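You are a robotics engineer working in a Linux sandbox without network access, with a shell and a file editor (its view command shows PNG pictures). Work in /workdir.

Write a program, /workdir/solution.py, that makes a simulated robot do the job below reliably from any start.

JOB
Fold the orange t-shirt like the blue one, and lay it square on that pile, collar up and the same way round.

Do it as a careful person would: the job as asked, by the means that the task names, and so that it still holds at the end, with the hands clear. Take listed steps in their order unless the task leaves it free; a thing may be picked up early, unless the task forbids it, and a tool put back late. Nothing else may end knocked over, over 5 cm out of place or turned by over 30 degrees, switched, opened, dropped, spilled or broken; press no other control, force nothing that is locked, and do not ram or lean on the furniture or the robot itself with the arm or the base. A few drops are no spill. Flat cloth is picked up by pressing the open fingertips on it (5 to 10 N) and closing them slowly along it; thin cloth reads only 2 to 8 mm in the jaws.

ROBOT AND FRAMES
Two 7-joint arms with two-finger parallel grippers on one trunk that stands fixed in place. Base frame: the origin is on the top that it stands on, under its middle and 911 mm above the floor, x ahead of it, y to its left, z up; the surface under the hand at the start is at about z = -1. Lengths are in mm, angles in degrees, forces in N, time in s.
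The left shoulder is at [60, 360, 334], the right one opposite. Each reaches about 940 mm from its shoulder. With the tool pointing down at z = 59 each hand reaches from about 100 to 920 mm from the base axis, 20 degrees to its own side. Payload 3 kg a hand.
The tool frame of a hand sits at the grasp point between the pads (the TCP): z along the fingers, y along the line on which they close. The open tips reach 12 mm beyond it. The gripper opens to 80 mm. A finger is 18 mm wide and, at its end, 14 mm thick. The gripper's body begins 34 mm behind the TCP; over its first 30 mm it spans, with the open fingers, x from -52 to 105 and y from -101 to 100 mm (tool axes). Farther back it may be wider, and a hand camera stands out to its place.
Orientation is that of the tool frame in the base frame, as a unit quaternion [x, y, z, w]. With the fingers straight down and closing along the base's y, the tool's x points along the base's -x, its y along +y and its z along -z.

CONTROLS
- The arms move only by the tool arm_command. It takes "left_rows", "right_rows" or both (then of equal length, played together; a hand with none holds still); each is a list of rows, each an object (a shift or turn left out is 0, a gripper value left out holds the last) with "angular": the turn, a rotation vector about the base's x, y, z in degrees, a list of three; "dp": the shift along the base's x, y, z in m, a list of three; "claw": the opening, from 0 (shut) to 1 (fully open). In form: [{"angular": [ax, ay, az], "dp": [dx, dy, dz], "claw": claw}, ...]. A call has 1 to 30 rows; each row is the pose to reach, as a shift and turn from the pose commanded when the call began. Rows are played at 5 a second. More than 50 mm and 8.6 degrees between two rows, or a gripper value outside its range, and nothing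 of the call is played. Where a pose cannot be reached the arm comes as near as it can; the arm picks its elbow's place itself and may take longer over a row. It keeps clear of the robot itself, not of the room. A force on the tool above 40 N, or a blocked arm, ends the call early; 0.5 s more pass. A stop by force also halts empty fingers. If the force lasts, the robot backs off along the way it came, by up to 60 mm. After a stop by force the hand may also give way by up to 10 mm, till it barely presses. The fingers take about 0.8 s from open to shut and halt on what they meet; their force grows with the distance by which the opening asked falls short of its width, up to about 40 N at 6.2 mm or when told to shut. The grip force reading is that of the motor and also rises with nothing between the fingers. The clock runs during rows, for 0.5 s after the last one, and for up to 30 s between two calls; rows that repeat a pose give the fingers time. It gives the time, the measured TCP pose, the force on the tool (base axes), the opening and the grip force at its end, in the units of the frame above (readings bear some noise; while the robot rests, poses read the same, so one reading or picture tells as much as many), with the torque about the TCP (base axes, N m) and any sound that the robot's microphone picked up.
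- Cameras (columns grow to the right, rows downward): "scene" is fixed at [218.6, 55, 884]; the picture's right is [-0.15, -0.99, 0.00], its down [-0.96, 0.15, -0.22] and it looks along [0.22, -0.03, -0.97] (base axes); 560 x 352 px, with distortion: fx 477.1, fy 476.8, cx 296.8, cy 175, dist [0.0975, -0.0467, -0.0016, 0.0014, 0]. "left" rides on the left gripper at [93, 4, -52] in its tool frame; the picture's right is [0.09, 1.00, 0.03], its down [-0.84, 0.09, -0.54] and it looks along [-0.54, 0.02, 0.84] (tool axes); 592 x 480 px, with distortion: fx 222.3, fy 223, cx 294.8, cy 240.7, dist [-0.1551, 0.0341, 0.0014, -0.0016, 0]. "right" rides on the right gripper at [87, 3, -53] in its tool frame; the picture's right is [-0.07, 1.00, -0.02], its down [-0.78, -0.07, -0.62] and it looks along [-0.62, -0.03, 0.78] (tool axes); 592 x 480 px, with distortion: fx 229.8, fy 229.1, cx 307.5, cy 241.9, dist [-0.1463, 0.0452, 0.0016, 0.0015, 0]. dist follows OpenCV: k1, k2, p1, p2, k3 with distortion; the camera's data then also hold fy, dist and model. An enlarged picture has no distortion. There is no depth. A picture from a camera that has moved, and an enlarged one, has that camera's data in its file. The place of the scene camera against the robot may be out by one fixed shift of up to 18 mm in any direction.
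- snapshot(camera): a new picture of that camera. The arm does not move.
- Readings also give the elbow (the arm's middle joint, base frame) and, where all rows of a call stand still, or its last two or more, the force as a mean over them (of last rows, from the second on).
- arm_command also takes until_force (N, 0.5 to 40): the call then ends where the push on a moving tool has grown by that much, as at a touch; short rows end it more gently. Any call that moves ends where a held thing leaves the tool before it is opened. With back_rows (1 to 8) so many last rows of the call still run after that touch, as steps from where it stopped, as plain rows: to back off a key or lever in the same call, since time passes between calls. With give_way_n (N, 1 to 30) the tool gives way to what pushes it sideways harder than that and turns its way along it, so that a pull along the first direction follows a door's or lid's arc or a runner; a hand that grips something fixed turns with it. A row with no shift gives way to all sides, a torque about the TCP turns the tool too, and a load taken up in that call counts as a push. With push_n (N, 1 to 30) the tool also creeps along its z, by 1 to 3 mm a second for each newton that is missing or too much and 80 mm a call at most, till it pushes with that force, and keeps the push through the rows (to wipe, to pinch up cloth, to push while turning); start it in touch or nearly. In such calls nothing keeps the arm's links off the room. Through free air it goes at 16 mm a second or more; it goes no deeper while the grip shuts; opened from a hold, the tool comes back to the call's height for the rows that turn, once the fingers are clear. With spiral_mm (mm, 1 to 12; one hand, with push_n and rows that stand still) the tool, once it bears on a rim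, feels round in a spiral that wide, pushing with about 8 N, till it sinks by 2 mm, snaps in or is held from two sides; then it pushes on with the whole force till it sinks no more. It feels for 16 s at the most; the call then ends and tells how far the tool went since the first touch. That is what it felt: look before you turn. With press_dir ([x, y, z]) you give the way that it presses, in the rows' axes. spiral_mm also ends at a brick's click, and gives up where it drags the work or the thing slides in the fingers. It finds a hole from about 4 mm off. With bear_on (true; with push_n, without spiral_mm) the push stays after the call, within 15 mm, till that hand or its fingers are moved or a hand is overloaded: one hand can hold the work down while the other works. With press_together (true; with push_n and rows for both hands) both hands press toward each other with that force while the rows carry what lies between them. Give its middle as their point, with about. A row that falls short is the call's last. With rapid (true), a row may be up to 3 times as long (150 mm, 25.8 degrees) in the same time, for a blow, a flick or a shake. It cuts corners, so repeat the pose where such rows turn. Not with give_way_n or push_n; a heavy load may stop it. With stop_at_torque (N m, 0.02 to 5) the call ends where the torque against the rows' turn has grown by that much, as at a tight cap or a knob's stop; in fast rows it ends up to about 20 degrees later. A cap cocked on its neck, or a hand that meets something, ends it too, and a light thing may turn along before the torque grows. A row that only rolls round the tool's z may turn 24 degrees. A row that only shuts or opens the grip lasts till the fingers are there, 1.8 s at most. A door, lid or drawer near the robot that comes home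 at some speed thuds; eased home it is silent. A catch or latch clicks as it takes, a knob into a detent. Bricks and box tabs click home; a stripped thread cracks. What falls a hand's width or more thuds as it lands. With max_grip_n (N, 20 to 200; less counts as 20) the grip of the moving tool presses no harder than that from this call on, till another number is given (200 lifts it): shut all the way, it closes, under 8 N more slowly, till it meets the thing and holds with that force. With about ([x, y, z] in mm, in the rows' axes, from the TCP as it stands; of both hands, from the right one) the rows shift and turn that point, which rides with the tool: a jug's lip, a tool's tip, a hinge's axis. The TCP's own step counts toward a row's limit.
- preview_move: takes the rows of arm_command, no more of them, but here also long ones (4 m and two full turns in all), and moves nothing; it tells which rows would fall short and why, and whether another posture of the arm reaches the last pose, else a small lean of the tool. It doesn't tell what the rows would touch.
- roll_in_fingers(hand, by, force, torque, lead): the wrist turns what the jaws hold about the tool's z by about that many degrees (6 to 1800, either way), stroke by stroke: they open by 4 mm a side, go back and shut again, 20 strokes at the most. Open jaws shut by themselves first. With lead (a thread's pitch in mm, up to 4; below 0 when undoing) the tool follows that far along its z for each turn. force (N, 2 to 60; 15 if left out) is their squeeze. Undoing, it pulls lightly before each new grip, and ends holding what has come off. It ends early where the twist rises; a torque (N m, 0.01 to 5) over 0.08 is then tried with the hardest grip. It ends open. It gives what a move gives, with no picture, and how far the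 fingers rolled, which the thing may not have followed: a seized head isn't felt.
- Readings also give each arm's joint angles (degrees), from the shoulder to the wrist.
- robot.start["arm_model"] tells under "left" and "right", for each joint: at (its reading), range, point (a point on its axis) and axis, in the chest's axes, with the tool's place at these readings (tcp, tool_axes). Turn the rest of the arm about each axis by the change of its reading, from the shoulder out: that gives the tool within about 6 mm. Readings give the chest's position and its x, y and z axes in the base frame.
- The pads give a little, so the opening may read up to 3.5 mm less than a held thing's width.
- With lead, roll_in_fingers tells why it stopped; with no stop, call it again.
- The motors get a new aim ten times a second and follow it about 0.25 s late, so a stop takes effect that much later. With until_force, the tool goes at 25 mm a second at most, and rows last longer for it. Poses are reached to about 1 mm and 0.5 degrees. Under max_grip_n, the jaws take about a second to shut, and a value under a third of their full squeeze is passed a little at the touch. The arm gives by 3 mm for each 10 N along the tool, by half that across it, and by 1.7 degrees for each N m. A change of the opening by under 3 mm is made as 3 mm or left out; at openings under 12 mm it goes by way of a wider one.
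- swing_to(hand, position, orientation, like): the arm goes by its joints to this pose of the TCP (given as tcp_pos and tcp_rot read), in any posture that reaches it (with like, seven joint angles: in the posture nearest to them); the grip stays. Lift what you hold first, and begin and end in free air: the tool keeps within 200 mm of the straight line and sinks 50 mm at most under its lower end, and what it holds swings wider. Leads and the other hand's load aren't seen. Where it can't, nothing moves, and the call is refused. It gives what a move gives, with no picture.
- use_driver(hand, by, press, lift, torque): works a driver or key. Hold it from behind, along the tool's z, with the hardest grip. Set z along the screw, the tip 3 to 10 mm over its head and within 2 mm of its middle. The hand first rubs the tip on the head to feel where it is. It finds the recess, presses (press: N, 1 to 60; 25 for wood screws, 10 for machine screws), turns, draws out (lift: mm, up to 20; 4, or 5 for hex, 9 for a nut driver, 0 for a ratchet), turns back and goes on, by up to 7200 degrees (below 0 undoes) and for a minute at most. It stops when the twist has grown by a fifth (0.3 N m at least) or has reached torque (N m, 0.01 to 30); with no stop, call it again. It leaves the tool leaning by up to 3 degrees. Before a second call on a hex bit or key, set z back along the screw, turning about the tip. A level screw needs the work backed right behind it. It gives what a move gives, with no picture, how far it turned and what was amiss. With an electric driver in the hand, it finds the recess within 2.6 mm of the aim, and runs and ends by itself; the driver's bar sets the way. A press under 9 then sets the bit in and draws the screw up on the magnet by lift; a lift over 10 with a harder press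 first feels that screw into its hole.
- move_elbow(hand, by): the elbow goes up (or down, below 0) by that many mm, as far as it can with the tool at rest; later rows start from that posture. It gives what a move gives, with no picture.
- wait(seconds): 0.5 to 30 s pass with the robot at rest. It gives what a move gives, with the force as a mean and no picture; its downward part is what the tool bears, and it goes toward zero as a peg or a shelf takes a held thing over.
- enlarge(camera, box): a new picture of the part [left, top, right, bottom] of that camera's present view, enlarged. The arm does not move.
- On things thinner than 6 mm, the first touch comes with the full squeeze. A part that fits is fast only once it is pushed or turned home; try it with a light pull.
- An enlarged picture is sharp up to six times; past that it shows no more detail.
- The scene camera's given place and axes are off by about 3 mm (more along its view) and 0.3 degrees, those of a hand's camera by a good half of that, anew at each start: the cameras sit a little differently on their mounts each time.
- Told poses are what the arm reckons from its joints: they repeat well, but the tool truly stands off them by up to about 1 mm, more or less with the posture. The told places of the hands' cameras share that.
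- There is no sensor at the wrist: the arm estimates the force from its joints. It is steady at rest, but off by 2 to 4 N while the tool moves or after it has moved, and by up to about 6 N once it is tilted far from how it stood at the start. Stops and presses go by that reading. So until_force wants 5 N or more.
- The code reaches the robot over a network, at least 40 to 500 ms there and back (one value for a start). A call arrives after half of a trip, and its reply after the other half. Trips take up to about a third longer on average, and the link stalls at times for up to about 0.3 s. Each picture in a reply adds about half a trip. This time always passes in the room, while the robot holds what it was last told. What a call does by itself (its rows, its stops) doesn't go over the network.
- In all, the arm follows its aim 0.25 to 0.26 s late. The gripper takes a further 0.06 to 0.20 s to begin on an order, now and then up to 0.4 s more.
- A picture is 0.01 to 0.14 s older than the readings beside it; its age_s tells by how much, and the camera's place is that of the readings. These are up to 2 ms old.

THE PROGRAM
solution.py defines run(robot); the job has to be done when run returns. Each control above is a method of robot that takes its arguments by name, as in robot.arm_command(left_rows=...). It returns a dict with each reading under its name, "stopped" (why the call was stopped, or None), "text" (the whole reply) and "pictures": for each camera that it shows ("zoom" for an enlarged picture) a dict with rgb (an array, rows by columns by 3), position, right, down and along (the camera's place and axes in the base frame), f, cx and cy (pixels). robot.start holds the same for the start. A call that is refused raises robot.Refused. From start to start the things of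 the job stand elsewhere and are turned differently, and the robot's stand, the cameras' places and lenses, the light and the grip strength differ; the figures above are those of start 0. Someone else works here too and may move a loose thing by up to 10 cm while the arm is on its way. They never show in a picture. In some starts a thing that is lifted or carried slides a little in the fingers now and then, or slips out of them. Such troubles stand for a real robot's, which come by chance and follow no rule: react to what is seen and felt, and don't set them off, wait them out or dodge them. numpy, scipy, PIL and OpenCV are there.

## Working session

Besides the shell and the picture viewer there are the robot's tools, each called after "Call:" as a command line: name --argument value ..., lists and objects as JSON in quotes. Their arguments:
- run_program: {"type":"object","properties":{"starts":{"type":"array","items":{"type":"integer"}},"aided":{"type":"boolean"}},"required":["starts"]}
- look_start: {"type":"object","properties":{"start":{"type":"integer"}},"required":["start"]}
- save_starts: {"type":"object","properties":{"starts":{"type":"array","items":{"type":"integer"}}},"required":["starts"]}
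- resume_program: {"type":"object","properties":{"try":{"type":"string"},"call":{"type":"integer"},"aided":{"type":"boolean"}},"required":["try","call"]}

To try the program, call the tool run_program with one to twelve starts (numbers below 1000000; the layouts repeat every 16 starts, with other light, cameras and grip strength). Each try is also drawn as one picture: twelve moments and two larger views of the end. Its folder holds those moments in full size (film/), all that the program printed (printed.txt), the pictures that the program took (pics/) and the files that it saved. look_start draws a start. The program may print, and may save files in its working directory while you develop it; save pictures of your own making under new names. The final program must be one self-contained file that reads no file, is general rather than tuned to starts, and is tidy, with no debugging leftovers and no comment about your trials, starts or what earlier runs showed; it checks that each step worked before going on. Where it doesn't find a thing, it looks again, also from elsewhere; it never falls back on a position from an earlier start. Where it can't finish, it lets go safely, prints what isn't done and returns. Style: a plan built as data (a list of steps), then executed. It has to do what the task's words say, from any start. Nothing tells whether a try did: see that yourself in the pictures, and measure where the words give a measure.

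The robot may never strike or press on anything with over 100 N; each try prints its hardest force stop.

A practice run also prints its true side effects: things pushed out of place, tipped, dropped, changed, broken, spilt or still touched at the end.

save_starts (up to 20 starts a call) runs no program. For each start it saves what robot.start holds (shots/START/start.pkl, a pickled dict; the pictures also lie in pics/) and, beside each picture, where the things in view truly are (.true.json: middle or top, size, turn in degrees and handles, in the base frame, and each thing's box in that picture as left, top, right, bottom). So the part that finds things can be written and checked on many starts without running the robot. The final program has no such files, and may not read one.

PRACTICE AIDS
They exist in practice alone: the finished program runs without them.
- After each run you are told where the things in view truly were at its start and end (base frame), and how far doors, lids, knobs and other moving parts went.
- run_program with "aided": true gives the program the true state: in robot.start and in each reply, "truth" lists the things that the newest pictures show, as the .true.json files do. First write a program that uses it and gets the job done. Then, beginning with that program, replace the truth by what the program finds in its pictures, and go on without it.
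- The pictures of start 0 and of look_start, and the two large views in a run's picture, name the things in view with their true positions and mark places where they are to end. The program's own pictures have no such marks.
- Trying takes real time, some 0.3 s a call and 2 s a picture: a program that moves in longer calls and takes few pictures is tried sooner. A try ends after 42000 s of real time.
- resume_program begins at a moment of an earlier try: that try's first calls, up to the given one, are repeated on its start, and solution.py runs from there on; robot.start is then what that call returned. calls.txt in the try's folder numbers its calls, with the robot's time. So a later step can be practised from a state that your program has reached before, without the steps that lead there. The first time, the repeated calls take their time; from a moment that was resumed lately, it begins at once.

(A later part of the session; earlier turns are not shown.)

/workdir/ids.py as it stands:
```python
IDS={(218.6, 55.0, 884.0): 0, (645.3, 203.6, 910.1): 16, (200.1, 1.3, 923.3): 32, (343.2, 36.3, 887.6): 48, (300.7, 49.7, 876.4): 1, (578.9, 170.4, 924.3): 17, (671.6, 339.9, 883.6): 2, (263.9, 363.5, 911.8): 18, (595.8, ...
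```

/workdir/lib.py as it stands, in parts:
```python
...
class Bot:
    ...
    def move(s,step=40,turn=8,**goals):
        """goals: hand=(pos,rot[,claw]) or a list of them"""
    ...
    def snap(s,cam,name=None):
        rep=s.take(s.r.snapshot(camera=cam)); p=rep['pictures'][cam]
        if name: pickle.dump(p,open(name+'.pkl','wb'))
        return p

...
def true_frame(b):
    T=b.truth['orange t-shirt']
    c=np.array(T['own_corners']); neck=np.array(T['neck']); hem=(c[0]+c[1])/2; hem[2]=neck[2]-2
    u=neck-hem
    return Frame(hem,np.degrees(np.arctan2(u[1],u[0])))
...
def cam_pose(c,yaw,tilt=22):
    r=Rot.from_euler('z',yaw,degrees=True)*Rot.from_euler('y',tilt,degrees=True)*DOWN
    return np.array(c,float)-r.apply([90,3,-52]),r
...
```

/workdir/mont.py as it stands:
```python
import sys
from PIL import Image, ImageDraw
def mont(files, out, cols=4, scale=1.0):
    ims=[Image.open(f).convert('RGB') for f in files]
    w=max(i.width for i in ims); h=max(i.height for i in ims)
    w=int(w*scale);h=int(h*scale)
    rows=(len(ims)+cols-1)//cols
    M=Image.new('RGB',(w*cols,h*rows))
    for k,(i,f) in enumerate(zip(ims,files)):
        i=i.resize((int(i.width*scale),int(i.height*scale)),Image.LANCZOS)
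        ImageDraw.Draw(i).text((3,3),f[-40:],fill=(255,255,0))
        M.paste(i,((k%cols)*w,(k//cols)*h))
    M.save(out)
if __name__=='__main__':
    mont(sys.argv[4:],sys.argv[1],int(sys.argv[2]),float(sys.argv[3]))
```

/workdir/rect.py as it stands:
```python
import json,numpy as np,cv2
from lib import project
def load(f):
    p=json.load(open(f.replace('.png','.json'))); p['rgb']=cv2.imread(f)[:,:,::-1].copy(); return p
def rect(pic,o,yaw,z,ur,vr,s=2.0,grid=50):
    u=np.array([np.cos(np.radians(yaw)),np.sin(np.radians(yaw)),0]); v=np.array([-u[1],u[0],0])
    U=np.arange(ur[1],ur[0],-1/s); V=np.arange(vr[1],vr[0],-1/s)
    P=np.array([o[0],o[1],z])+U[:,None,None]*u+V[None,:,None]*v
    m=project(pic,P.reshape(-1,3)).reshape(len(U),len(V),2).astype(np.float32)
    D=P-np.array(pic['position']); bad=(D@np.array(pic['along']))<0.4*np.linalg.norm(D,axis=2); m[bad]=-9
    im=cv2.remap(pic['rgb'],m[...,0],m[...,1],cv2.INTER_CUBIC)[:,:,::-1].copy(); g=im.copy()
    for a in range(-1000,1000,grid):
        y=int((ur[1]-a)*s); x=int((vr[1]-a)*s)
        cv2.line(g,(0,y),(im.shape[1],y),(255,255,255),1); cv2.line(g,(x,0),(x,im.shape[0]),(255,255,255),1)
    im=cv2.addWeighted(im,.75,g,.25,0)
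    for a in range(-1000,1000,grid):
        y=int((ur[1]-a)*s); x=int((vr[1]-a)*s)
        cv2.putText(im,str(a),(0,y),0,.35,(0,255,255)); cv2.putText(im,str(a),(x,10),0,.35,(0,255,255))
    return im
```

Call:
run_program --starts '[20,36,52,68,84,100]' --aided true

```text
start 20: the program ran to its end; ended at 58 s after 32 calls; force stops 0; side effects: child tee is still touched; picture: runs/008_start20/film.png
truly, at the start (base frame, mm): orange t-shirt middle [479.0, 159.0, -7.0], its own corners (two of the hem, then the upper outer ends) [[266.0, 348.0, -8.0], [231.0, 17.0, -7.0], [567.0, -104.0, -7.0], [619.0, 398.0, -7.0]], the middle of its top edge [681.0, 138.0, -8.0], 100% lying open; splint basket middle [528.0, 573.0, 33.0], turned -89.0 degrees; coffee strainer middle [784.0, 420.0, 12.0], turned -3.0 degrees; folded blue t-shirt middle [355.0, -274.0, 28.0]; folded yellow t-shirt middle [350.0, -281.0, 8.0]; linen board middle [354.0, -278.0, -6.0], turned -82.0 degrees
truly, at the end (base frame, mm): orange t-shirt middle [357.0, -273.0, 53.0], its own corners (two of the hem, then the upper outer ends) [[453.0, -223.0, 44.0], [462.0, -292.0, 49.0], [385.0, -222.0, 55.0], [402.0, -309.0, 48.0]], the middle of its top edge [465.0, -258.0, 42.0], 24% lying open; folded blue t-shirt middle [355.0, -274.0, 27.0]; folded yellow t-shirt middle [350.0, -281.0, 8.0]; linen board middle [354.0, -278.0, -6.0], turned -82.0 degrees
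truly, parts that move: peninsula drawer slides from 0 (shut) to 382 (open) mm: -0 at the start, -0 to -0 on the way, -0 at the end
variant (62, 1.0, 10, 8) Tue Jan  5 06:18:10 2027
[pinch] t=11.5 stop=None L p=[649.6, 56.6, 5.3] f=[-0.6, -0.3, 6.9] w=3.1 g=29.5 R p=[253.3, 98.7, 5.7] f=[1.4, -2.7, 6.8] w=4.0 g=25.0
strip [[434.0, 63.0, 11.0], [-9.0, 88.0, 2.0], [-3.0, -74.0, 7.0], [416.0, -70.0, 13.0]] [[-6.0, 17.0, 2.0], [-2.0, -7.0, 2.0], [339.0, 48.0, 6.0], [308.0, -29.0, 1.0]] [421.  16.   2.] 17.0
[down] t=32.1 stop=None L p=[468.7, 229.5, 7.3] f=[-0.6, 0.9, 2.2] w=79.7 g=0.0 R p=[456.0, 105.1, 8.6] f=[0.4, -1.2, 9.8] w=80.0 g=0.0
[pinch] t=41.9 stop=None L p=[468.0, 229.8, 6.7] f=[-0.9, -0.7, 8.5] w=8.1 g=17.3 R p=[456.0, 105.8, 8.5] f=[-1.1, -0.6, 9.8] w=8.1 g=9.8
[up] t=44.6 stop=None L p=[467.9, 230.9, 258.0] f=[0.3, -1.0, -0.3] w=8.1 g=17.1 R p=[454.5, 102.7, 255.4] f=[1.0, 0.7, 0.9] w=7.8 g=10.2
SHORT ['right hand out of reach, approached as far as the arm can: row 18 (row 18: the arm would meet the other arm; short by 7.0 mm and 0.0 degrees)']
[laid] t=53.9 stop=None L p=[282.1, -220.3, 78.3] f=[1.3, -2.2, 0.1] w=8.1 g=16.5 R p=[307.1, -346.2, 80.6] f=[0.9, 0.0, 0.6] w=7.8 g=9.4 right hand out of reach, approached as far as the arm can: row 18 (row 18: the arm would meet the other arm; short by 7.0 mm and 0.0 degrees)
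SHORT ['left hand out of reach, approached as far as the arm can: row 1 (row 1: the arm would meet the other arm; short by 7.0 mm and 0.0 degrees)', 'right hand out of reach, approached as far as the arm can: row 1 (row 1: the arm would meet the other arm; short by 14.0 mm and 1.0 degrees)']
stopped: stopped in row 1 (left hand): the arm was blocked (arm near the other arm); the commanded pose is now the measured one
SHORT ['right hand out of reach, approached as far as the arm can: row 1 (row 1: the arm would meet the other arm; short by 16.0 mm and 7.0 degrees)']
final [[214.0, -90.0, 20.0], [208.0, 93.0, 6.0], [34.0, 83.0, 30.0], [38.0, -78.0, 34.0]] [[217.0, 34.0, 8.0], [215.0, -35.0, 13.0], [150.0, 46.0, 19.0], [153.0, -42.0, 12.0]] [223.  -2.   6.] 92.0 0.24 972.6837301254272

start 36: the program ran to its end; ended at 65 s after 32 calls; force stops 0; side effects: none; picture: runs/008_start36/film.png
truly, at the start (base frame, mm): orange t-shirt middle [479.0, 159.0, -7.0], its own corners (two of the hem, then the upper outer ends) [[266.0, 348.0, -8.0], [231.0, 17.0, -7.0], [567.0, -104.0, -7.0], [619.0, 398.0, -7.0]], the middle of its top edge [681.0, 138.0, -8.0], 100% lying open; splint basket middle [528.0, 573.0, 33.0], turned -89.0 degrees; green goblet middle [912.0, 73.0, 66.0], turned 48.0 degrees; spreader disc middle [777.0, 288.0, 0.0], turned -3.0 degrees
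truly, at the end (base frame, mm): orange t-shirt middle [346.0, -280.0, 49.0], its own corners (two of the hem, then the upper outer ends) [[426.0, -215.0, 47.0], [443.0, -302.0, 48.0], [396.0, -229.0, 54.0], [403.0, -311.0, 50.0]], the middle of its top edge [464.0, -268.0, 40.0], 30% lying open; folded blue t-shirt middle [354.0, -275.0, 27.0]; folded yellow t-shirt middle [350.0, -281.0, 8.0]; linen board middle [354.0, -278.0, -6.0], turned -82.0 degrees
truly, parts that move: peninsula drawer slides from 0 (shut) to 382 (open) mm: -0 at the start, -0 to -0 on the way, -0 at the end
variant (50, 1.0, 18, 8) Tue Jan  5 06:18:14 2027
[pinch] t=13.8 stop=None L p=[649.7, 57.1, 5.4] f=[-1.0, -0.6, 6.8] w=3.2 g=31.8 R p=[253.4, 98.4, 5.0] f=[-1.5, -0.5, 7.2] w=3.5 g=34.3
strip [[433.0, 94.0, 11.0], [7.0, 101.0, 2.0], [7.0, -70.0, 9.0], [426.0, -65.0, 18.0]] [[9.0, 31.0, 2.0], [9.0, -2.0, 2.0], [353.0, 75.0, 13.0], [338.0, -56.0, 1.0]] [434.  13.   2.] 16.0
[down] t=35.0 stop=None L p=[468.3, 225.3, 8.2] f=[-3.3, -3.2, 14.9] w=79.8 g=0.0 R p=[457.8, 125.8, 8.5] f=[-1.1, -0.9, 7.9] w=79.5 g=0.1
[pinch] t=44.5 stop=None L p=[468.8, 226.5, 8.9] f=[-1.8, -0.5, 7.9] w=8.3 g=11.0 R p=[458.3, 127.4, 8.5] f=[0.2, 0.7, 8.4] w=8.6 g=11.5
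[up] t=47.4 stop=None L p=[466.4, 227.1, 256.5] f=[-0.9, -3.5, -1.4] w=7.8 g=10.4 R p=[456.2, 122.6, 254.8] f=[1.1, 2.1, -0.6] w=8.0 g=9.0
[laid] t=56.2 stop=None L p=[272.0, -234.0, 67.1] f=[1.4, -3.4, -1.3] w=7.8 g=10.3 R p=[288.7, -337.6, 65.1] f=[0.0, 2.3, 0.3] w=8.0 g=9.5
final [[204.0, -104.0, 6.0], [219.0, 78.0, 14.0], [10.0, 88.0, 30.0], [10.0, -80.0, 19.0]] [[192.0, 47.0, 11.0], [195.0, -42.0, 12.0], [160.0, 37.0, 18.0], [154.0, -45.0, 14.0]] [221. -12.   4.] 74.0 0.3 988.883945941925

start 52: the program ran to its end; ended at 62 s after 32 calls; force stops 0; side effects: none; picture: runs/008_start52/film.png
truly, at the start (base frame, mm): orange t-shirt middle [479.0, 159.0, -7.0], its own corners (two of the hem, then the upper outer ends) [[266.0, 348.0, -8.0], [231.0, 17.0, -7.0], [567.0, -104.0, -7.0], [619.0, 398.0, -7.0]], the middle of its top edge [681.0, 138.0, -8.0], 100% lying open; splint basket middle [528.0, 573.0, 33.0], turned -89.0 degrees; green goblet middle [912.0, 73.0, 66.0], turned 48.0 degrees; coffee strainer middle [784.0, 420.0, 12.0], turned -3.0 degrees; spreader disc middle [777.0, 288.0, 0.0], turned -3.0 degrees
truly, at the end (base frame, mm): orange t-shirt middle [360.0, -270.0, 51.0], its own corners (two of the hem, then the upper outer ends) [[452.0, -204.0, 41.0], [444.0, -278.0, 50.0], [402.0, -210.0, 57.0], [415.0, -311.0, 47.0]], the middle of its top edge [464.0, -237.0, 39.0], 27% lying open; folded blue t-shirt middle [355.0, -274.0, 27.0]; folded yellow t-shirt middle [350.0, -281.0, 8.0]; linen board middle [354.0, -278.0, -6.0], turned -82.0 degrees
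truly, parts that move: peninsula drawer slides from 0 (shut) to 382 (open) mm: -0 at the start, -0 to -0 on the way, -0 at the end
variant (62, 0.75, 4, 10) Tue Jan  5 06:18:13 2027
[pinch] t=13.4 stop=None L p=[649.5, 56.5, 5.5] f=[-1.0, 2.1, 7.4] w=3.2 g=28.7 R p=[253.5, 98.0, 5.2] f=[-0.2, -0.3, 7.0] w=4.0 g=24.4
strip [[440.0, 71.0, 12.0], [6.0, 76.0, 11.0], [3.0, -69.0, 9.0], [423.0, -72.0, 12.0]] [[3.0, 28.0, 2.0], [6.0, -1.0, 2.0], [345.0, 55.0, 6.0], [303.0, -43.0, 1.0]] [429.  17.   2.] 15.0
[down] t=33.9 stop=None L p=[468.5, 226.5, 7.5] f=[-1.1, 1.0, 9.4] w=60.1 g=0.0 R p=[455.4, 103.5, 7.6] f=[-1.4, 0.2, 6.2] w=59.9 g=0.2
[pinch] t=42.1 stop=None L p=[468.4, 226.4, 7.1] f=[-0.3, 0.7, 10.0] w=6.8 g=14.6 R p=[456.3, 104.3, 7.3] f=[-1.8, -0.5, 9.7] w=7.4 g=14.0
[up] t=44.9 stop=None L p=[467.0, 228.0, 256.3] f=[0.0, -1.8, -1.2] w=6.6 g=14.3 R p=[453.8, 99.6, 253.8] f=[0.9, -0.2, -2.5] w=7.4 g=14.7
SHORT ["right hand out of reach, approached as far as the arm can: row 19 (row 19: the arm would meet the robot's body; short by 17.0 mm and 1.0 degrees)"]
[laid] t=54.3 stop=None L p=[271.2, -222.3, 67.4] f=[-0.4, -1.6, 0.8] w=6.6 g=13.7 R p=[302.9, -348.1, 75.7] f=[1.1, 1.5, 0.1] w=7.3 g=14.1 right hand out of reach, approached as far as the arm can: row 19 (row 19: the arm would meet the robot's body; short by 17.0 mm and 1.0 degrees)
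SHORT ["right hand out of reach, approached as far as the arm can: row 1 (row 1: the arm would meet the robot's body; short by 12.0 mm and 1.0 degrees)"]
final [[225.0, -80.0, 13.0], [225.0, 89.0, 8.0], [16.0, 76.0, 13.0], [27.0, -82.0, 26.0]] [[219.0, 53.0, 5.0], [200.0, -18.0, 14.0], [169.0, 55.0, 21.0], [166.0, -47.0, 11.0]] [226.  19.   3.] 70.0 0.27 876.8035593032837

start 68: the program ran to its end; ended at 67 s after 32 calls; force stops 0; side effects: none; picture: runs/008_start68/film.png
truly, at the start (base frame, mm): orange t-shirt middle [479.0, 159.0, -7.0], its own corners (two of the hem, then the upper outer ends) [[266.0, 348.0, -8.0], [231.0, 17.0, -7.0], [567.0, -104.0, -7.0], [619.0, 398.0, -7.0]], the middle of its top edge [681.0, 138.0, -8.0], 100% lying open; splint basket middle [528.0, 573.0, 33.0], turned -89.0 degrees; green goblet middle [912.0, 73.0, 66.0], turned 48.0 degrees; folded blue t-shirt middle [355.0, -274.0, 28.0]; coffee strainer middle [784.0, 420.0, 12.0], turned -3.0 degrees; folded yellow t-shirt middle [350.0, -281.0, 8.0]; linen board middle [354.0, -278.0, -6.0], turned -82.0 degrees
truly, at the end (base frame, mm): orange t-shirt middle [353.0, -273.0, 50.0], its own corners (two of the hem, then the upper outer ends) [[441.0, -184.0, 37.0], [445.0, -278.0, 53.0], [395.0, -221.0, 50.0], [411.0, -316.0, 47.0]], the middle of its top edge [453.0, -243.0, 40.0], 27% lying open; folded blue t-shirt middle [355.0, -274.0, 27.0]; folded yellow t-shirt middle [350.0, -281.0, 8.0]; linen board middle [354.0, -278.0, -6.0], turned -82.0 degrees
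truly, parts that move: peninsula drawer slides from 0 (shut) to 382 (open) mm: -0 at the start, -0 to -0 on the way, -0 at the end
variant (72, 1.0, 0, 7) Tue Jan  5 06:18:14 2027
[pinch] t=13.4 stop=None L p=[649.3, 56.3, 5.1] f=[-0.5, 1.5, 7.1] w=3.1 g=29.2 R p=[253.4, 98.2, 5.6] f=[-0.2, 2.1, 7.3] w=3.8 g=27.5
strip [[443.0, 60.0, 19.0], [10.0, 81.0, 2.0], [-1.0, -65.0, 8.0], [419.0, -75.0, 9.0]] [[1.0, 24.0, 2.0], [3.0, 4.0, 2.0], [343.0, 55.0, 5.0], [304.0, -35.0, 1.0]] [426.  14.   3.] 19.0
[down] t=38.6 stop=None L p=[469.9, 240.5, 6.6] f=[1.2, 0.7, 6.6] w=79.6 g=0.0 R p=[454.9, 97.2, 7.7] f=[-1.3, 0.5, 8.0] w=79.3 g=0.0
[pinch] t=47.2 stop=None L p=[469.6, 240.0, 6.4] f=[0.8, -0.4, 7.1] w=6.5 g=4.7 R p=[455.3, 97.5, 7.8] f=[0.9, 0.0, 7.0] w=8.5 g=9.4
[up] t=50.1 stop=None L p=[469.4, 242.5, 257.6] f=[-0.1, 1.0, 0.5] w=4.0 g=36.0 R p=[453.3, 93.4, 256.3] f=[0.3, 1.3, -1.1] w=8.2 g=8.6
SHORT ["right hand out of reach, approached as far as the arm can: row 19 (row 19: the arm would meet the robot's body; short by 14.0 mm and 1.0 degrees)"]
[laid] t=59.5 stop=None L p=[269.4, -211.3, 68.2] f=[2.3, 0.0, -0.2] w=4.0 g=35.5 R p=[302.7, -357.3, 75.9] f=[-0.3, 1.4, -1.2] w=8.2 g=8.2 right hand out of reach, approached as far as the arm can: row 19 (row 19: the arm would meet the robot's body; short by 14.0 mm and 1.0 degrees)
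SHORT ["right hand out of reach, approached as far as the arm can: row 1 (row 1: the arm would meet the robot's body; short by 11.0 mm and 1.0 degrees)"]
final [[209.0, -93.0, 15.0], [210.0, 95.0, 16.0], [6.0, 66.0, 22.0], [12.0, -83.0, 17.0]] [[211.0, 75.0, 1.0], [201.0, -19.0, 17.0], [160.0, 46.0, 14.0], [161.0, -51.0, 11.0]] [214.  15.   4.] 69.0 0.27 972.6767055988312

start 84: the program ran to its end; ended at 63 s after 32 calls; force stops 0; side effects: none; picture: runs/008_start84/film.png
truly, at the start (base frame, mm): orange t-shirt middle [479.0, 158.0, -7.0], its own corners (two of the hem, then the upper outer ends) [[266.0, 348.0, -8.0], [231.0, 17.0, -7.0], [567.0, -104.0, -7.0], [619.0, 398.0, -7.0]], the middle of its top edge [681.0, 138.0, -8.0], 100% lying open; splint basket middle [528.0, 573.0, 33.0], turned -89.0 degrees; folded blue t-shirt middle [355.0, -274.0, 28.0]; green goblet middle [912.0, 73.0, 66.0], turned 48.0 degrees
truly, at the end (base frame, mm): orange t-shirt middle [358.0, -278.0, 52.0], its own corners (two of the hem, then the upper outer ends) [[450.0, -234.0, 46.0], [441.0, -292.0, 51.0], [390.0, -208.0, 59.0], [414.0, -306.0, 49.0]], the middle of its top edge [465.0, -242.0, 40.0], 27% lying open; folded blue t-shirt middle [355.0, -274.0, 27.0]; folded yellow t-shirt middle [350.0, -281.0, 8.0]; linen board middle [354.0, -278.0, -6.0], turned -82.0 degrees
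truly, parts that move: peninsula drawer slides from 0 (shut) to 382 (open) mm: -0 at the start, -0 to -0 on the way, -0 at the end
variant (55, 0.75, 10, 10) Tue Jan  5 06:18:14 2027
[pinch] t=16.9 stop=None L p=[650.2, 56.1, 5.6] f=[-1.4, 0.6, 7.6] w=3.4 g=21.9 R p=[253.4, 98.1, 5.2] f=[1.5, -1.3, 6.8] w=5.6 g=4.6
strip [[445.0, 65.0, 7.0], [4.0, 100.0, 2.0], [2.0, -68.0, 7.0], [422.0, -72.0, 10.0]] [[1.0, 30.0, 2.0], [4.0, 2.0, 2.0], [344.0, 58.0, 5.0], [313.0, -45.0, 1.0]] [430.  17.   4.] 17.0
[down] t=38.5 stop=None L p=[468.0, 232.3, 6.7] f=[-2.5, 1.4, 8.2] w=60.5 g=0.0 R p=[458.0, 122.6, 8.0] f=[-0.1, -0.5, 9.6] w=60.5 g=0.1
[pinch] t=42.3 stop=None L p=[469.0, 231.6, 6.8] f=[0.0, 0.4, 10.5] w=7.0 g=12.1 R p=[458.6, 123.0, 8.4] f=[2.1, 0.3, 10.6] w=7.8 g=20.9
[up] t=45.2 stop=None L p=[466.5, 233.7, 256.0] f=[0.0, -2.6, -0.9] w=6.7 g=11.6 R p=[455.3, 119.9, 254.9] f=[1.2, 1.7, 0.5] w=7.5 g=20.6
SHORT ["right hand out of reach, approached as far as the arm can: row 19 (row 19: the arm would meet the robot's body; short by 17.0 mm and 1.0 degrees)"]
[laid] t=55.3 stop=None L p=[271.6, -228.8, 66.9] f=[1.6, -1.4, -0.1] w=6.7 g=11.7 R p=[300.9, -339.9, 76.2] f=[0.5, 2.5, 0.6] w=7.4 g=21.2 right hand out of reach, approached as far as the arm can: row 19 (row 19: the arm would meet the robot's body; short by 17.0 mm and 1.0 degrees)
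SHORT ["right hand out of reach, approached as far as the arm can: row 1 (row 1: the arm would meet the robot's body; short by 12.0 mm and 1.0 degrees)"]
final [[226.0, -81.0, 10.0], [219.0, 91.0, 17.0], [11.0, 71.0, 19.0], [22.0, -84.0, 37.0]] [[212.0, 24.0, 10.0], [194.0, -32.0, 15.0], [157.0, 59.0, 23.0], [166.0, -41.0, 13.0]] [226.  14.   4.] 78.0 0.27 886.3227226734161

start 100: the program ran to its end; ended at 75 s after 32 calls; force stops 0; side effects: none; picture: runs/008_start100/film.png
truly, at the start (base frame, mm): orange t-shirt middle [479.0, 159.0, -7.0], its own corners (two of the hem, then the upper outer ends) [[266.0, 348.0, -8.0], [231.0, 17.0, -7.0], [567.0, -104.0, -7.0], [619.0, 398.0, -7.0]], the middle of its top edge [681.0, 138.0, -8.0], 100% lying open; green goblet middle [912.0, 73.0, 66.0], turned 48.0 degrees; splint basket middle [528.0, 573.0, 33.0], turned -89.0 degrees; spreader disc middle [777.0, 288.0, 0.0], turned -3.0 degrees; coffee strainer middle [784.0, 420.0, 12.0], turned -3.0 degrees; percolator lid middle [901.0, 290.0, 14.0], turned -3.0 degrees; coil spring middle [842.0, 355.0, 2.0], turned -3.0 degrees
truly, at the end (base frame, mm): orange t-shirt middle [357.0, -281.0, 52.0], its own corners (two of the hem, then the upper outer ends) [[453.0, -230.0, 42.0], [430.0, -296.0, 54.0], [392.0, -213.0, 56.0], [398.0, -317.0, 47.0]], the middle of its top edge [466.0, -260.0, 40.0], 26% lying open; folded blue t-shirt middle [355.0, -274.0, 27.0]; folded yellow t-shirt middle [350.0, -281.0, 8.0]; linen board middle [354.0, -278.0, -6.0], turned -82.0 degrees
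truly, parts that move: peninsula drawer slides from 0 (shut) to 382 (open) mm: -0 at the start, -0 to -0 on the way, -0 at the end
variant (62, 0.88, 4, 5) Tue Jan  5 06:18:11 2027
[pinch] t=13.8 stop=None L p=[649.3, 56.7, 5.1] f=[-3.4, 0.4, 5.0] w=3.5 g=23.1 R p=[253.0, 98.3, 5.2] f=[1.6, 1.6, 5.9] w=4.6 g=15.8
strip [[426.0, 81.0, 9.0], [-0.0, 95.0, 9.0], [-3.0, -68.0, 7.0], [418.0, -74.0, 12.0]] [[-3.0, 16.0, 2.0], [-1.0, 0.0, 2.0], [339.0, 68.0, 6.0], [302.0, -56.0, 1.0]] [424.  14.   2.] 17.0
[down] t=41.2 stop=None L p=[468.9, 235.6, 6.7] f=[-0.2, -1.1, 7.1] w=70.2 g=0.1 R p=[457.2, 112.5, 7.6] f=[-1.2, -1.2, 4.8] w=70.5 g=0.1
[pinch] t=50.1 stop=None L p=[469.1, 235.6, 6.9] f=[-0.3, 0.3, 5.0] w=7.2 g=8.8 R p=[456.7, 112.8, 8.1] f=[0.0, 2.0, 5.0] w=8.4 g=7.5
[up] t=53.1 stop=None L p=[468.8, 237.7, 259.4] f=[0.0, -2.3, -1.4] w=7.0 g=8.1 R p=[455.2, 109.8, 257.3] f=[-0.2, 0.6, -0.8] w=8.4 g=7.4
SHORT ["right hand out of reach, approached as far as the arm can: row 19 (row 19: the arm would meet the robot's body; short by 16.0 mm and 1.0 degrees)"]
[laid] t=64.6 stop=None L p=[272.4, -221.1, 71.2] f=[1.9, -2.0, 1.4] w=7.0 g=8.1 R p=[302.4, -347.7, 78.5] f=[0.2, 1.9, 0.8] w=8.4 g=6.8 right hand out of reach, approached as far as the arm can: row 19 (row 19: the arm would meet the robot's body; short by 16.0 mm and 1.0 degrees)
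SHORT ["right hand out of reach, approached as far as the arm can: row 1 (row 1: the arm would meet the robot's body; short by 13.0 mm and 1.0 degrees)"]
final [[216.0, -98.0, 12.0], [222.0, 81.0, 15.0], [16.0, 67.0, 18.0], [16.0, -82.0, 22.0]] [[216.0, 28.0, 6.0], [183.0, -34.0, 18.0], [158.0, 54.0, 20.0], [148.0, -50.0, 11.0]] [224.  -4.   4.] 79.0 0.26 1046.7576870918274
```

```bash
cd /workdir; ls runs/007_start20/pics/*.png
```

```text
ls: cannot access 'runs/007_start20/pics/*.png': No such file or directory
```

```bash
cd /workdir; ls runs/008_start20/pics/*.png | xargs -n1 basename | tr '\n' ' '; python3 mont.py m1.png 4 0.8 $(for s in 20 36 52 68 84 100; do ls runs/008_start$s/pics/*zoom.png; done); python3 - <<'E'
from rect import *
import glob
o=[]
for s in (20,36,52,68,84,100):
    p=load(sorted(glob.glob(f'runs/008_start{s}/pics/*left.png'))[2])
    o.append(rect(p,(248.5,182.5),-5.87,2,(-20,470),(-100,120),1.4))
cv2.imwrite('m2.png',np.hstack(o))
E
```

```text
000_left.png 000_right.png 000_scene.png 002_left.png 003_right.png 018_left.png 019_right.png 026_left.png 027_right.png 032_left.png 033_right.png 037_left.png 038_zoom.png 039_right.png 040_zoom.png 
```

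View /workdir/m1.png

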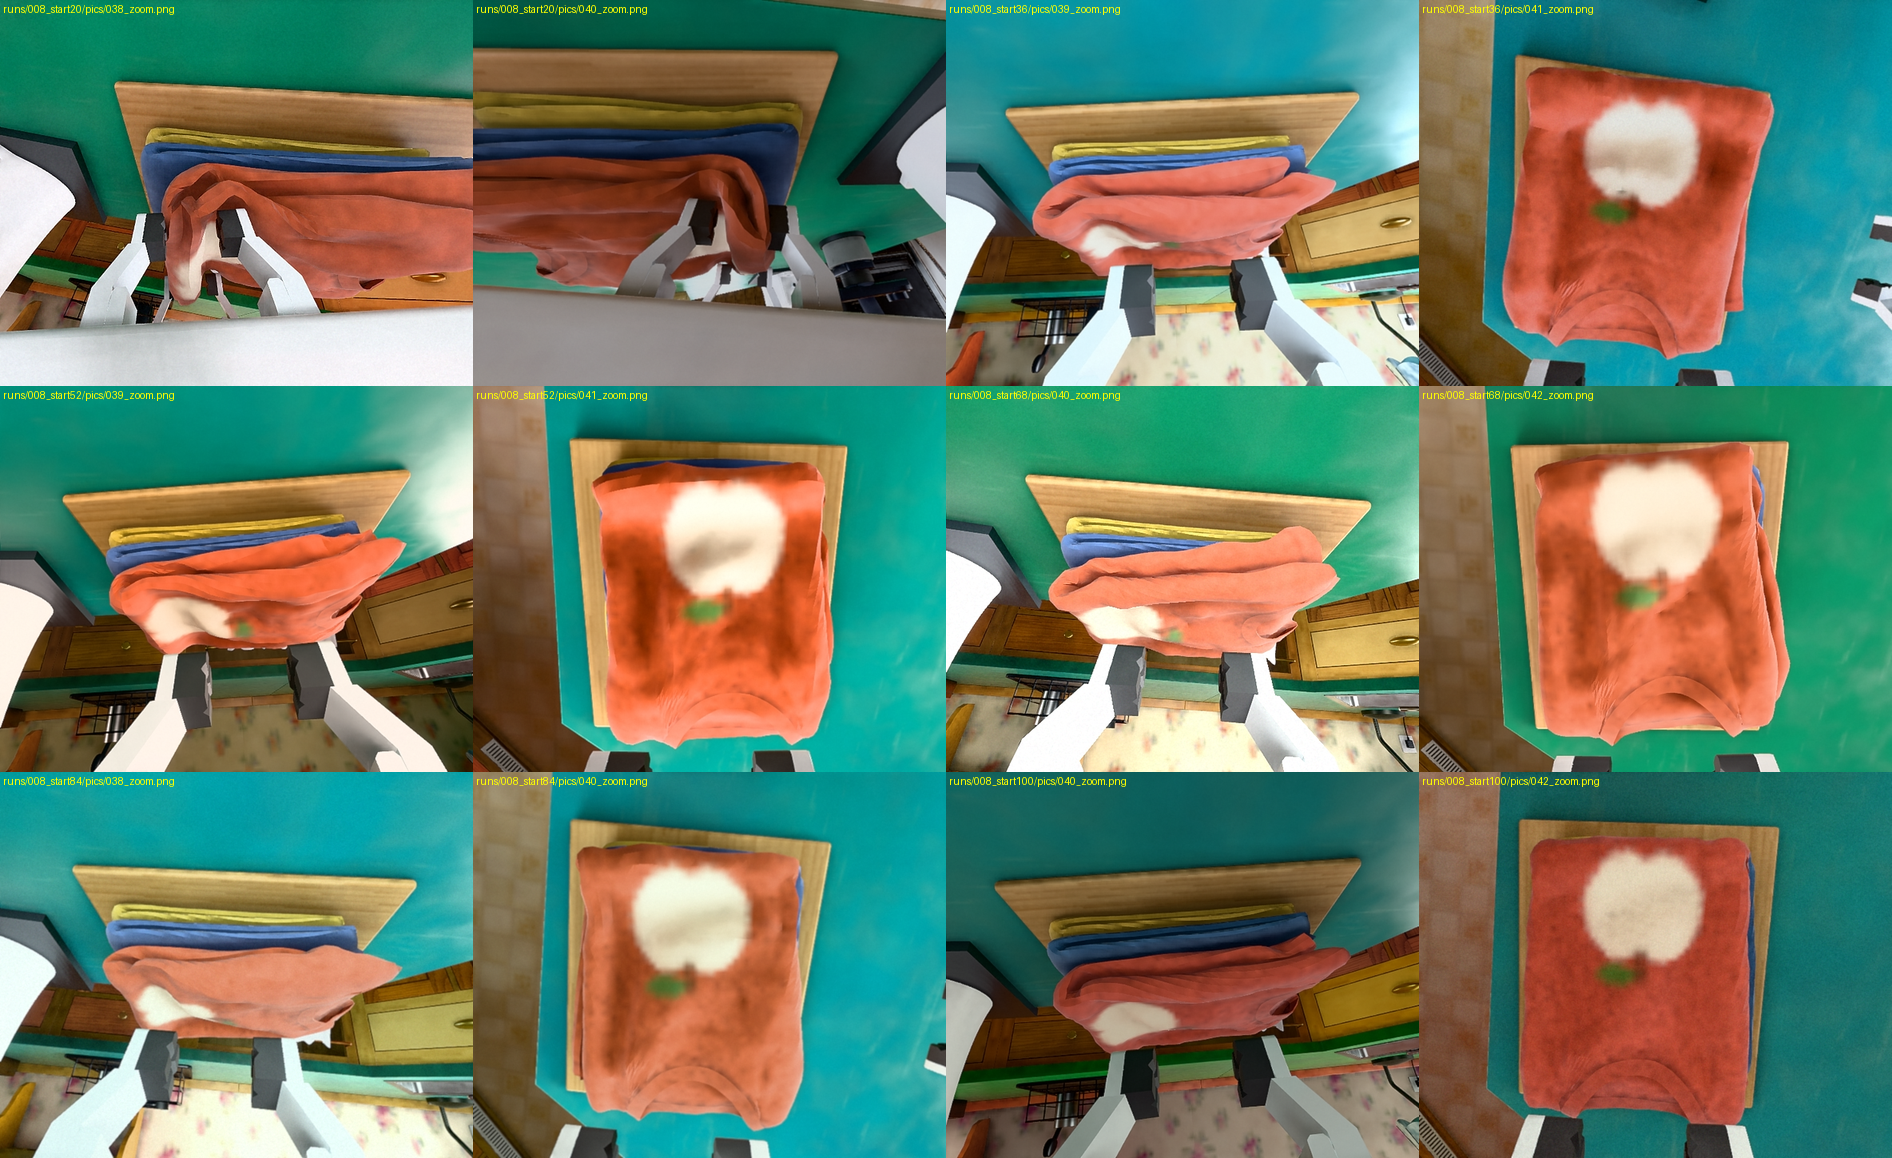

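View /workdir/m2.png

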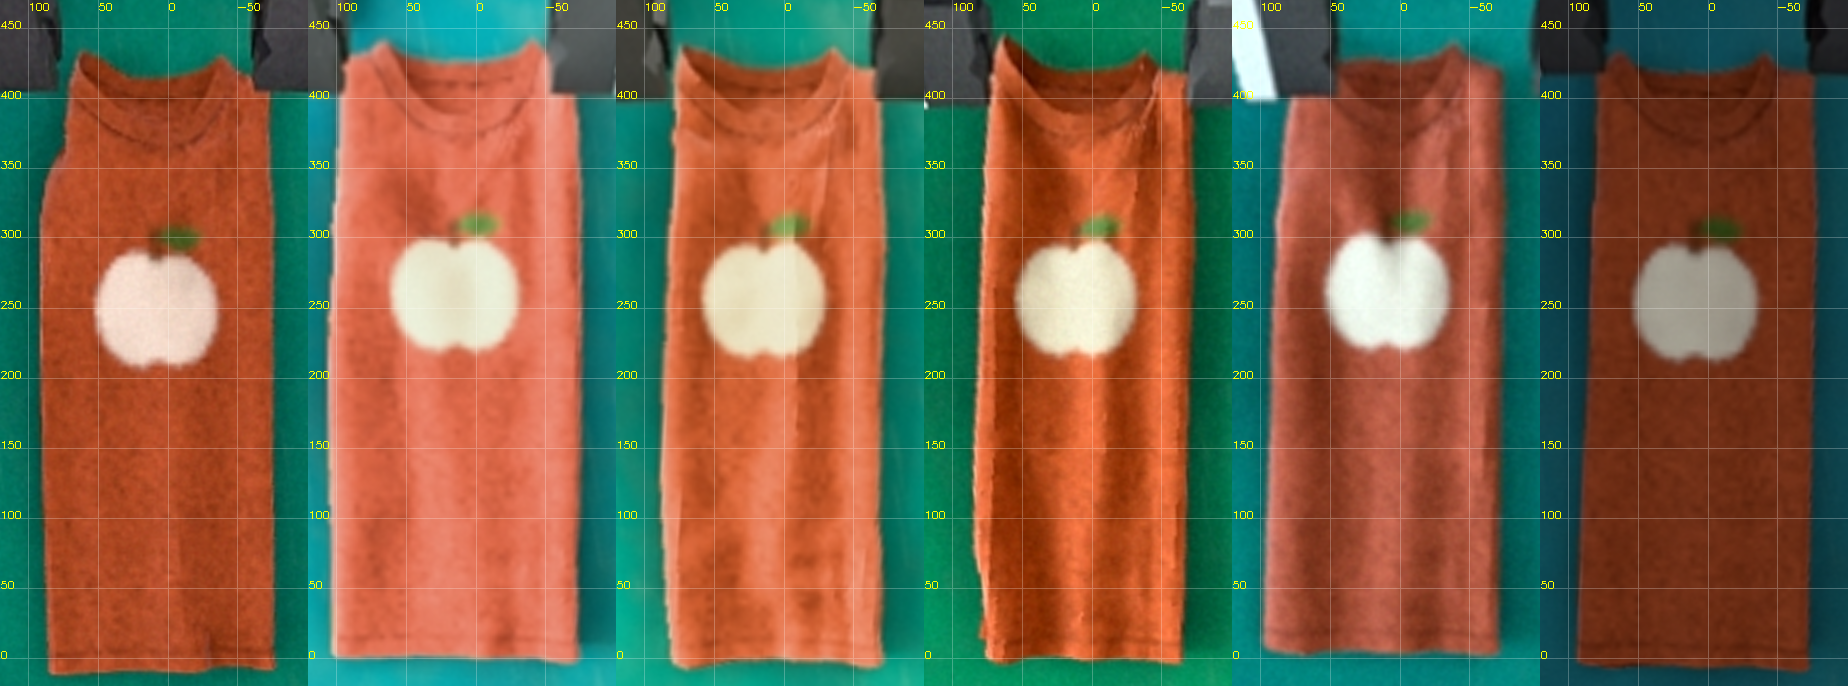

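```bash
cd /workdir; python3 mont.py m1.png 4 0.8 $(for s in 20 36 84 100; do ls runs/008_start$s/pics/*.png | sed -n 4,5p; done)
```

```text
(no output)
```

View /workdir/m1.png

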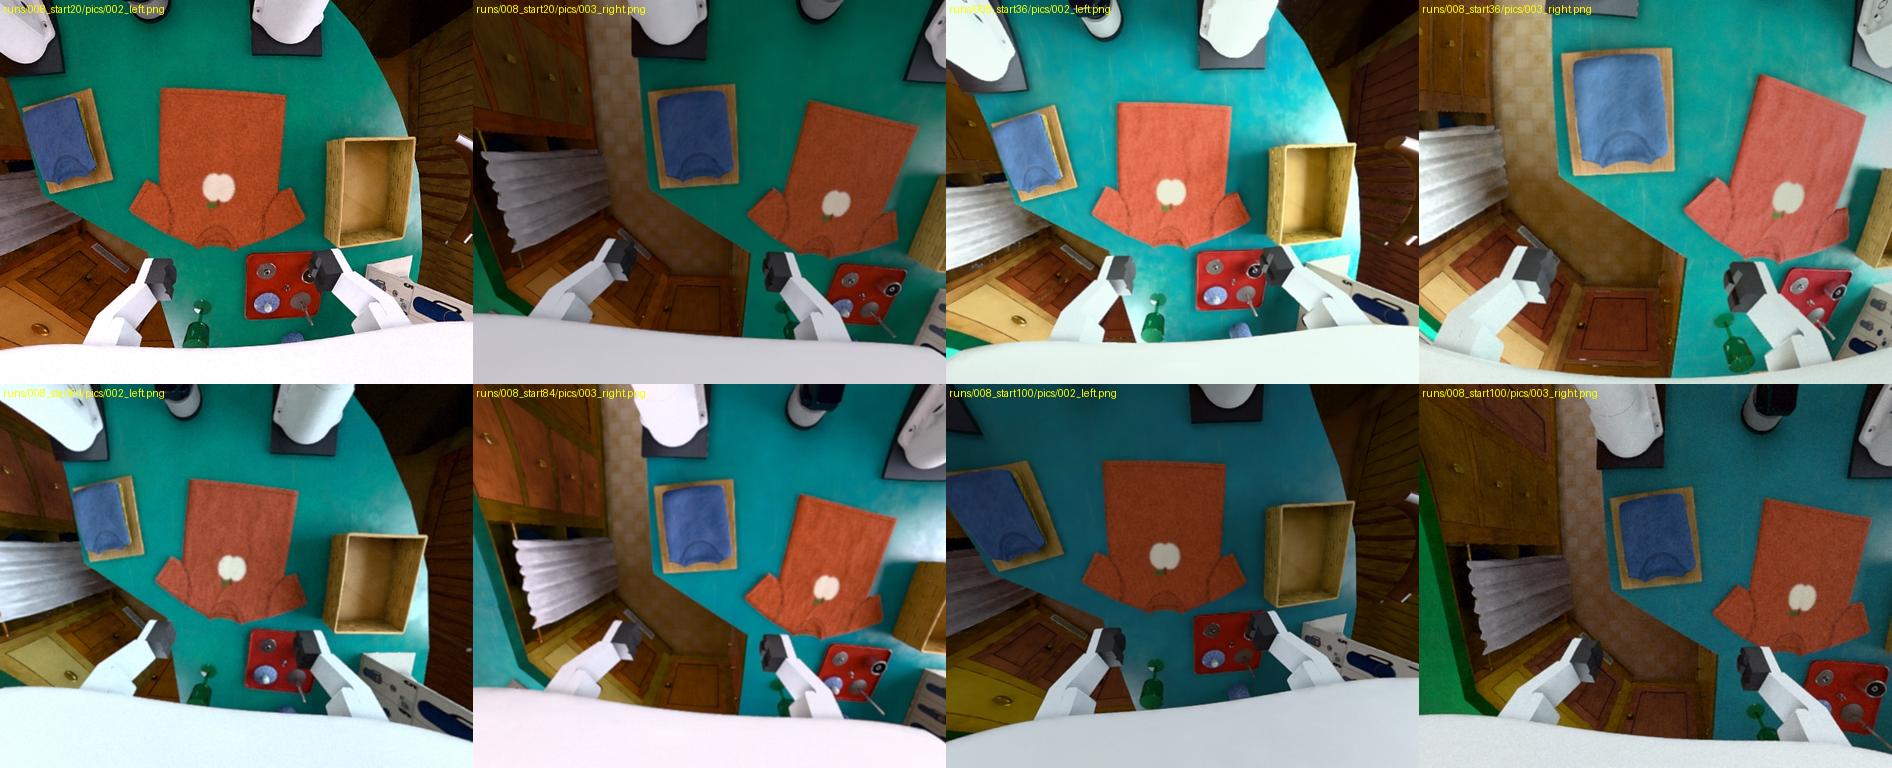

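```bash
cd /workdir; cat > e7.py <<'E'
def run(robot):
    b=Bot(robot)
    b.move(step=45,left=cam_pose([430,170,540],0,20),right=cam_pose([400,-220,540],0,20)); b.snap('left'); b.snap('right')
    F=true_frame(b); B=np.array(b.truth['folded blue t-shirt']['centre'])
    b.move(step=45,left=cam_pose(F(185,0,520),F.yaw,20),right=cam_pose(B+[-10,0,330],0,22)); b.snap('left'); b.snap('right')
    pickle.dump(b.truth,open('truth.pkl','wb'))
E
cat lib.py ids.py e7.py > solution.py
```

```text
(no output)
```

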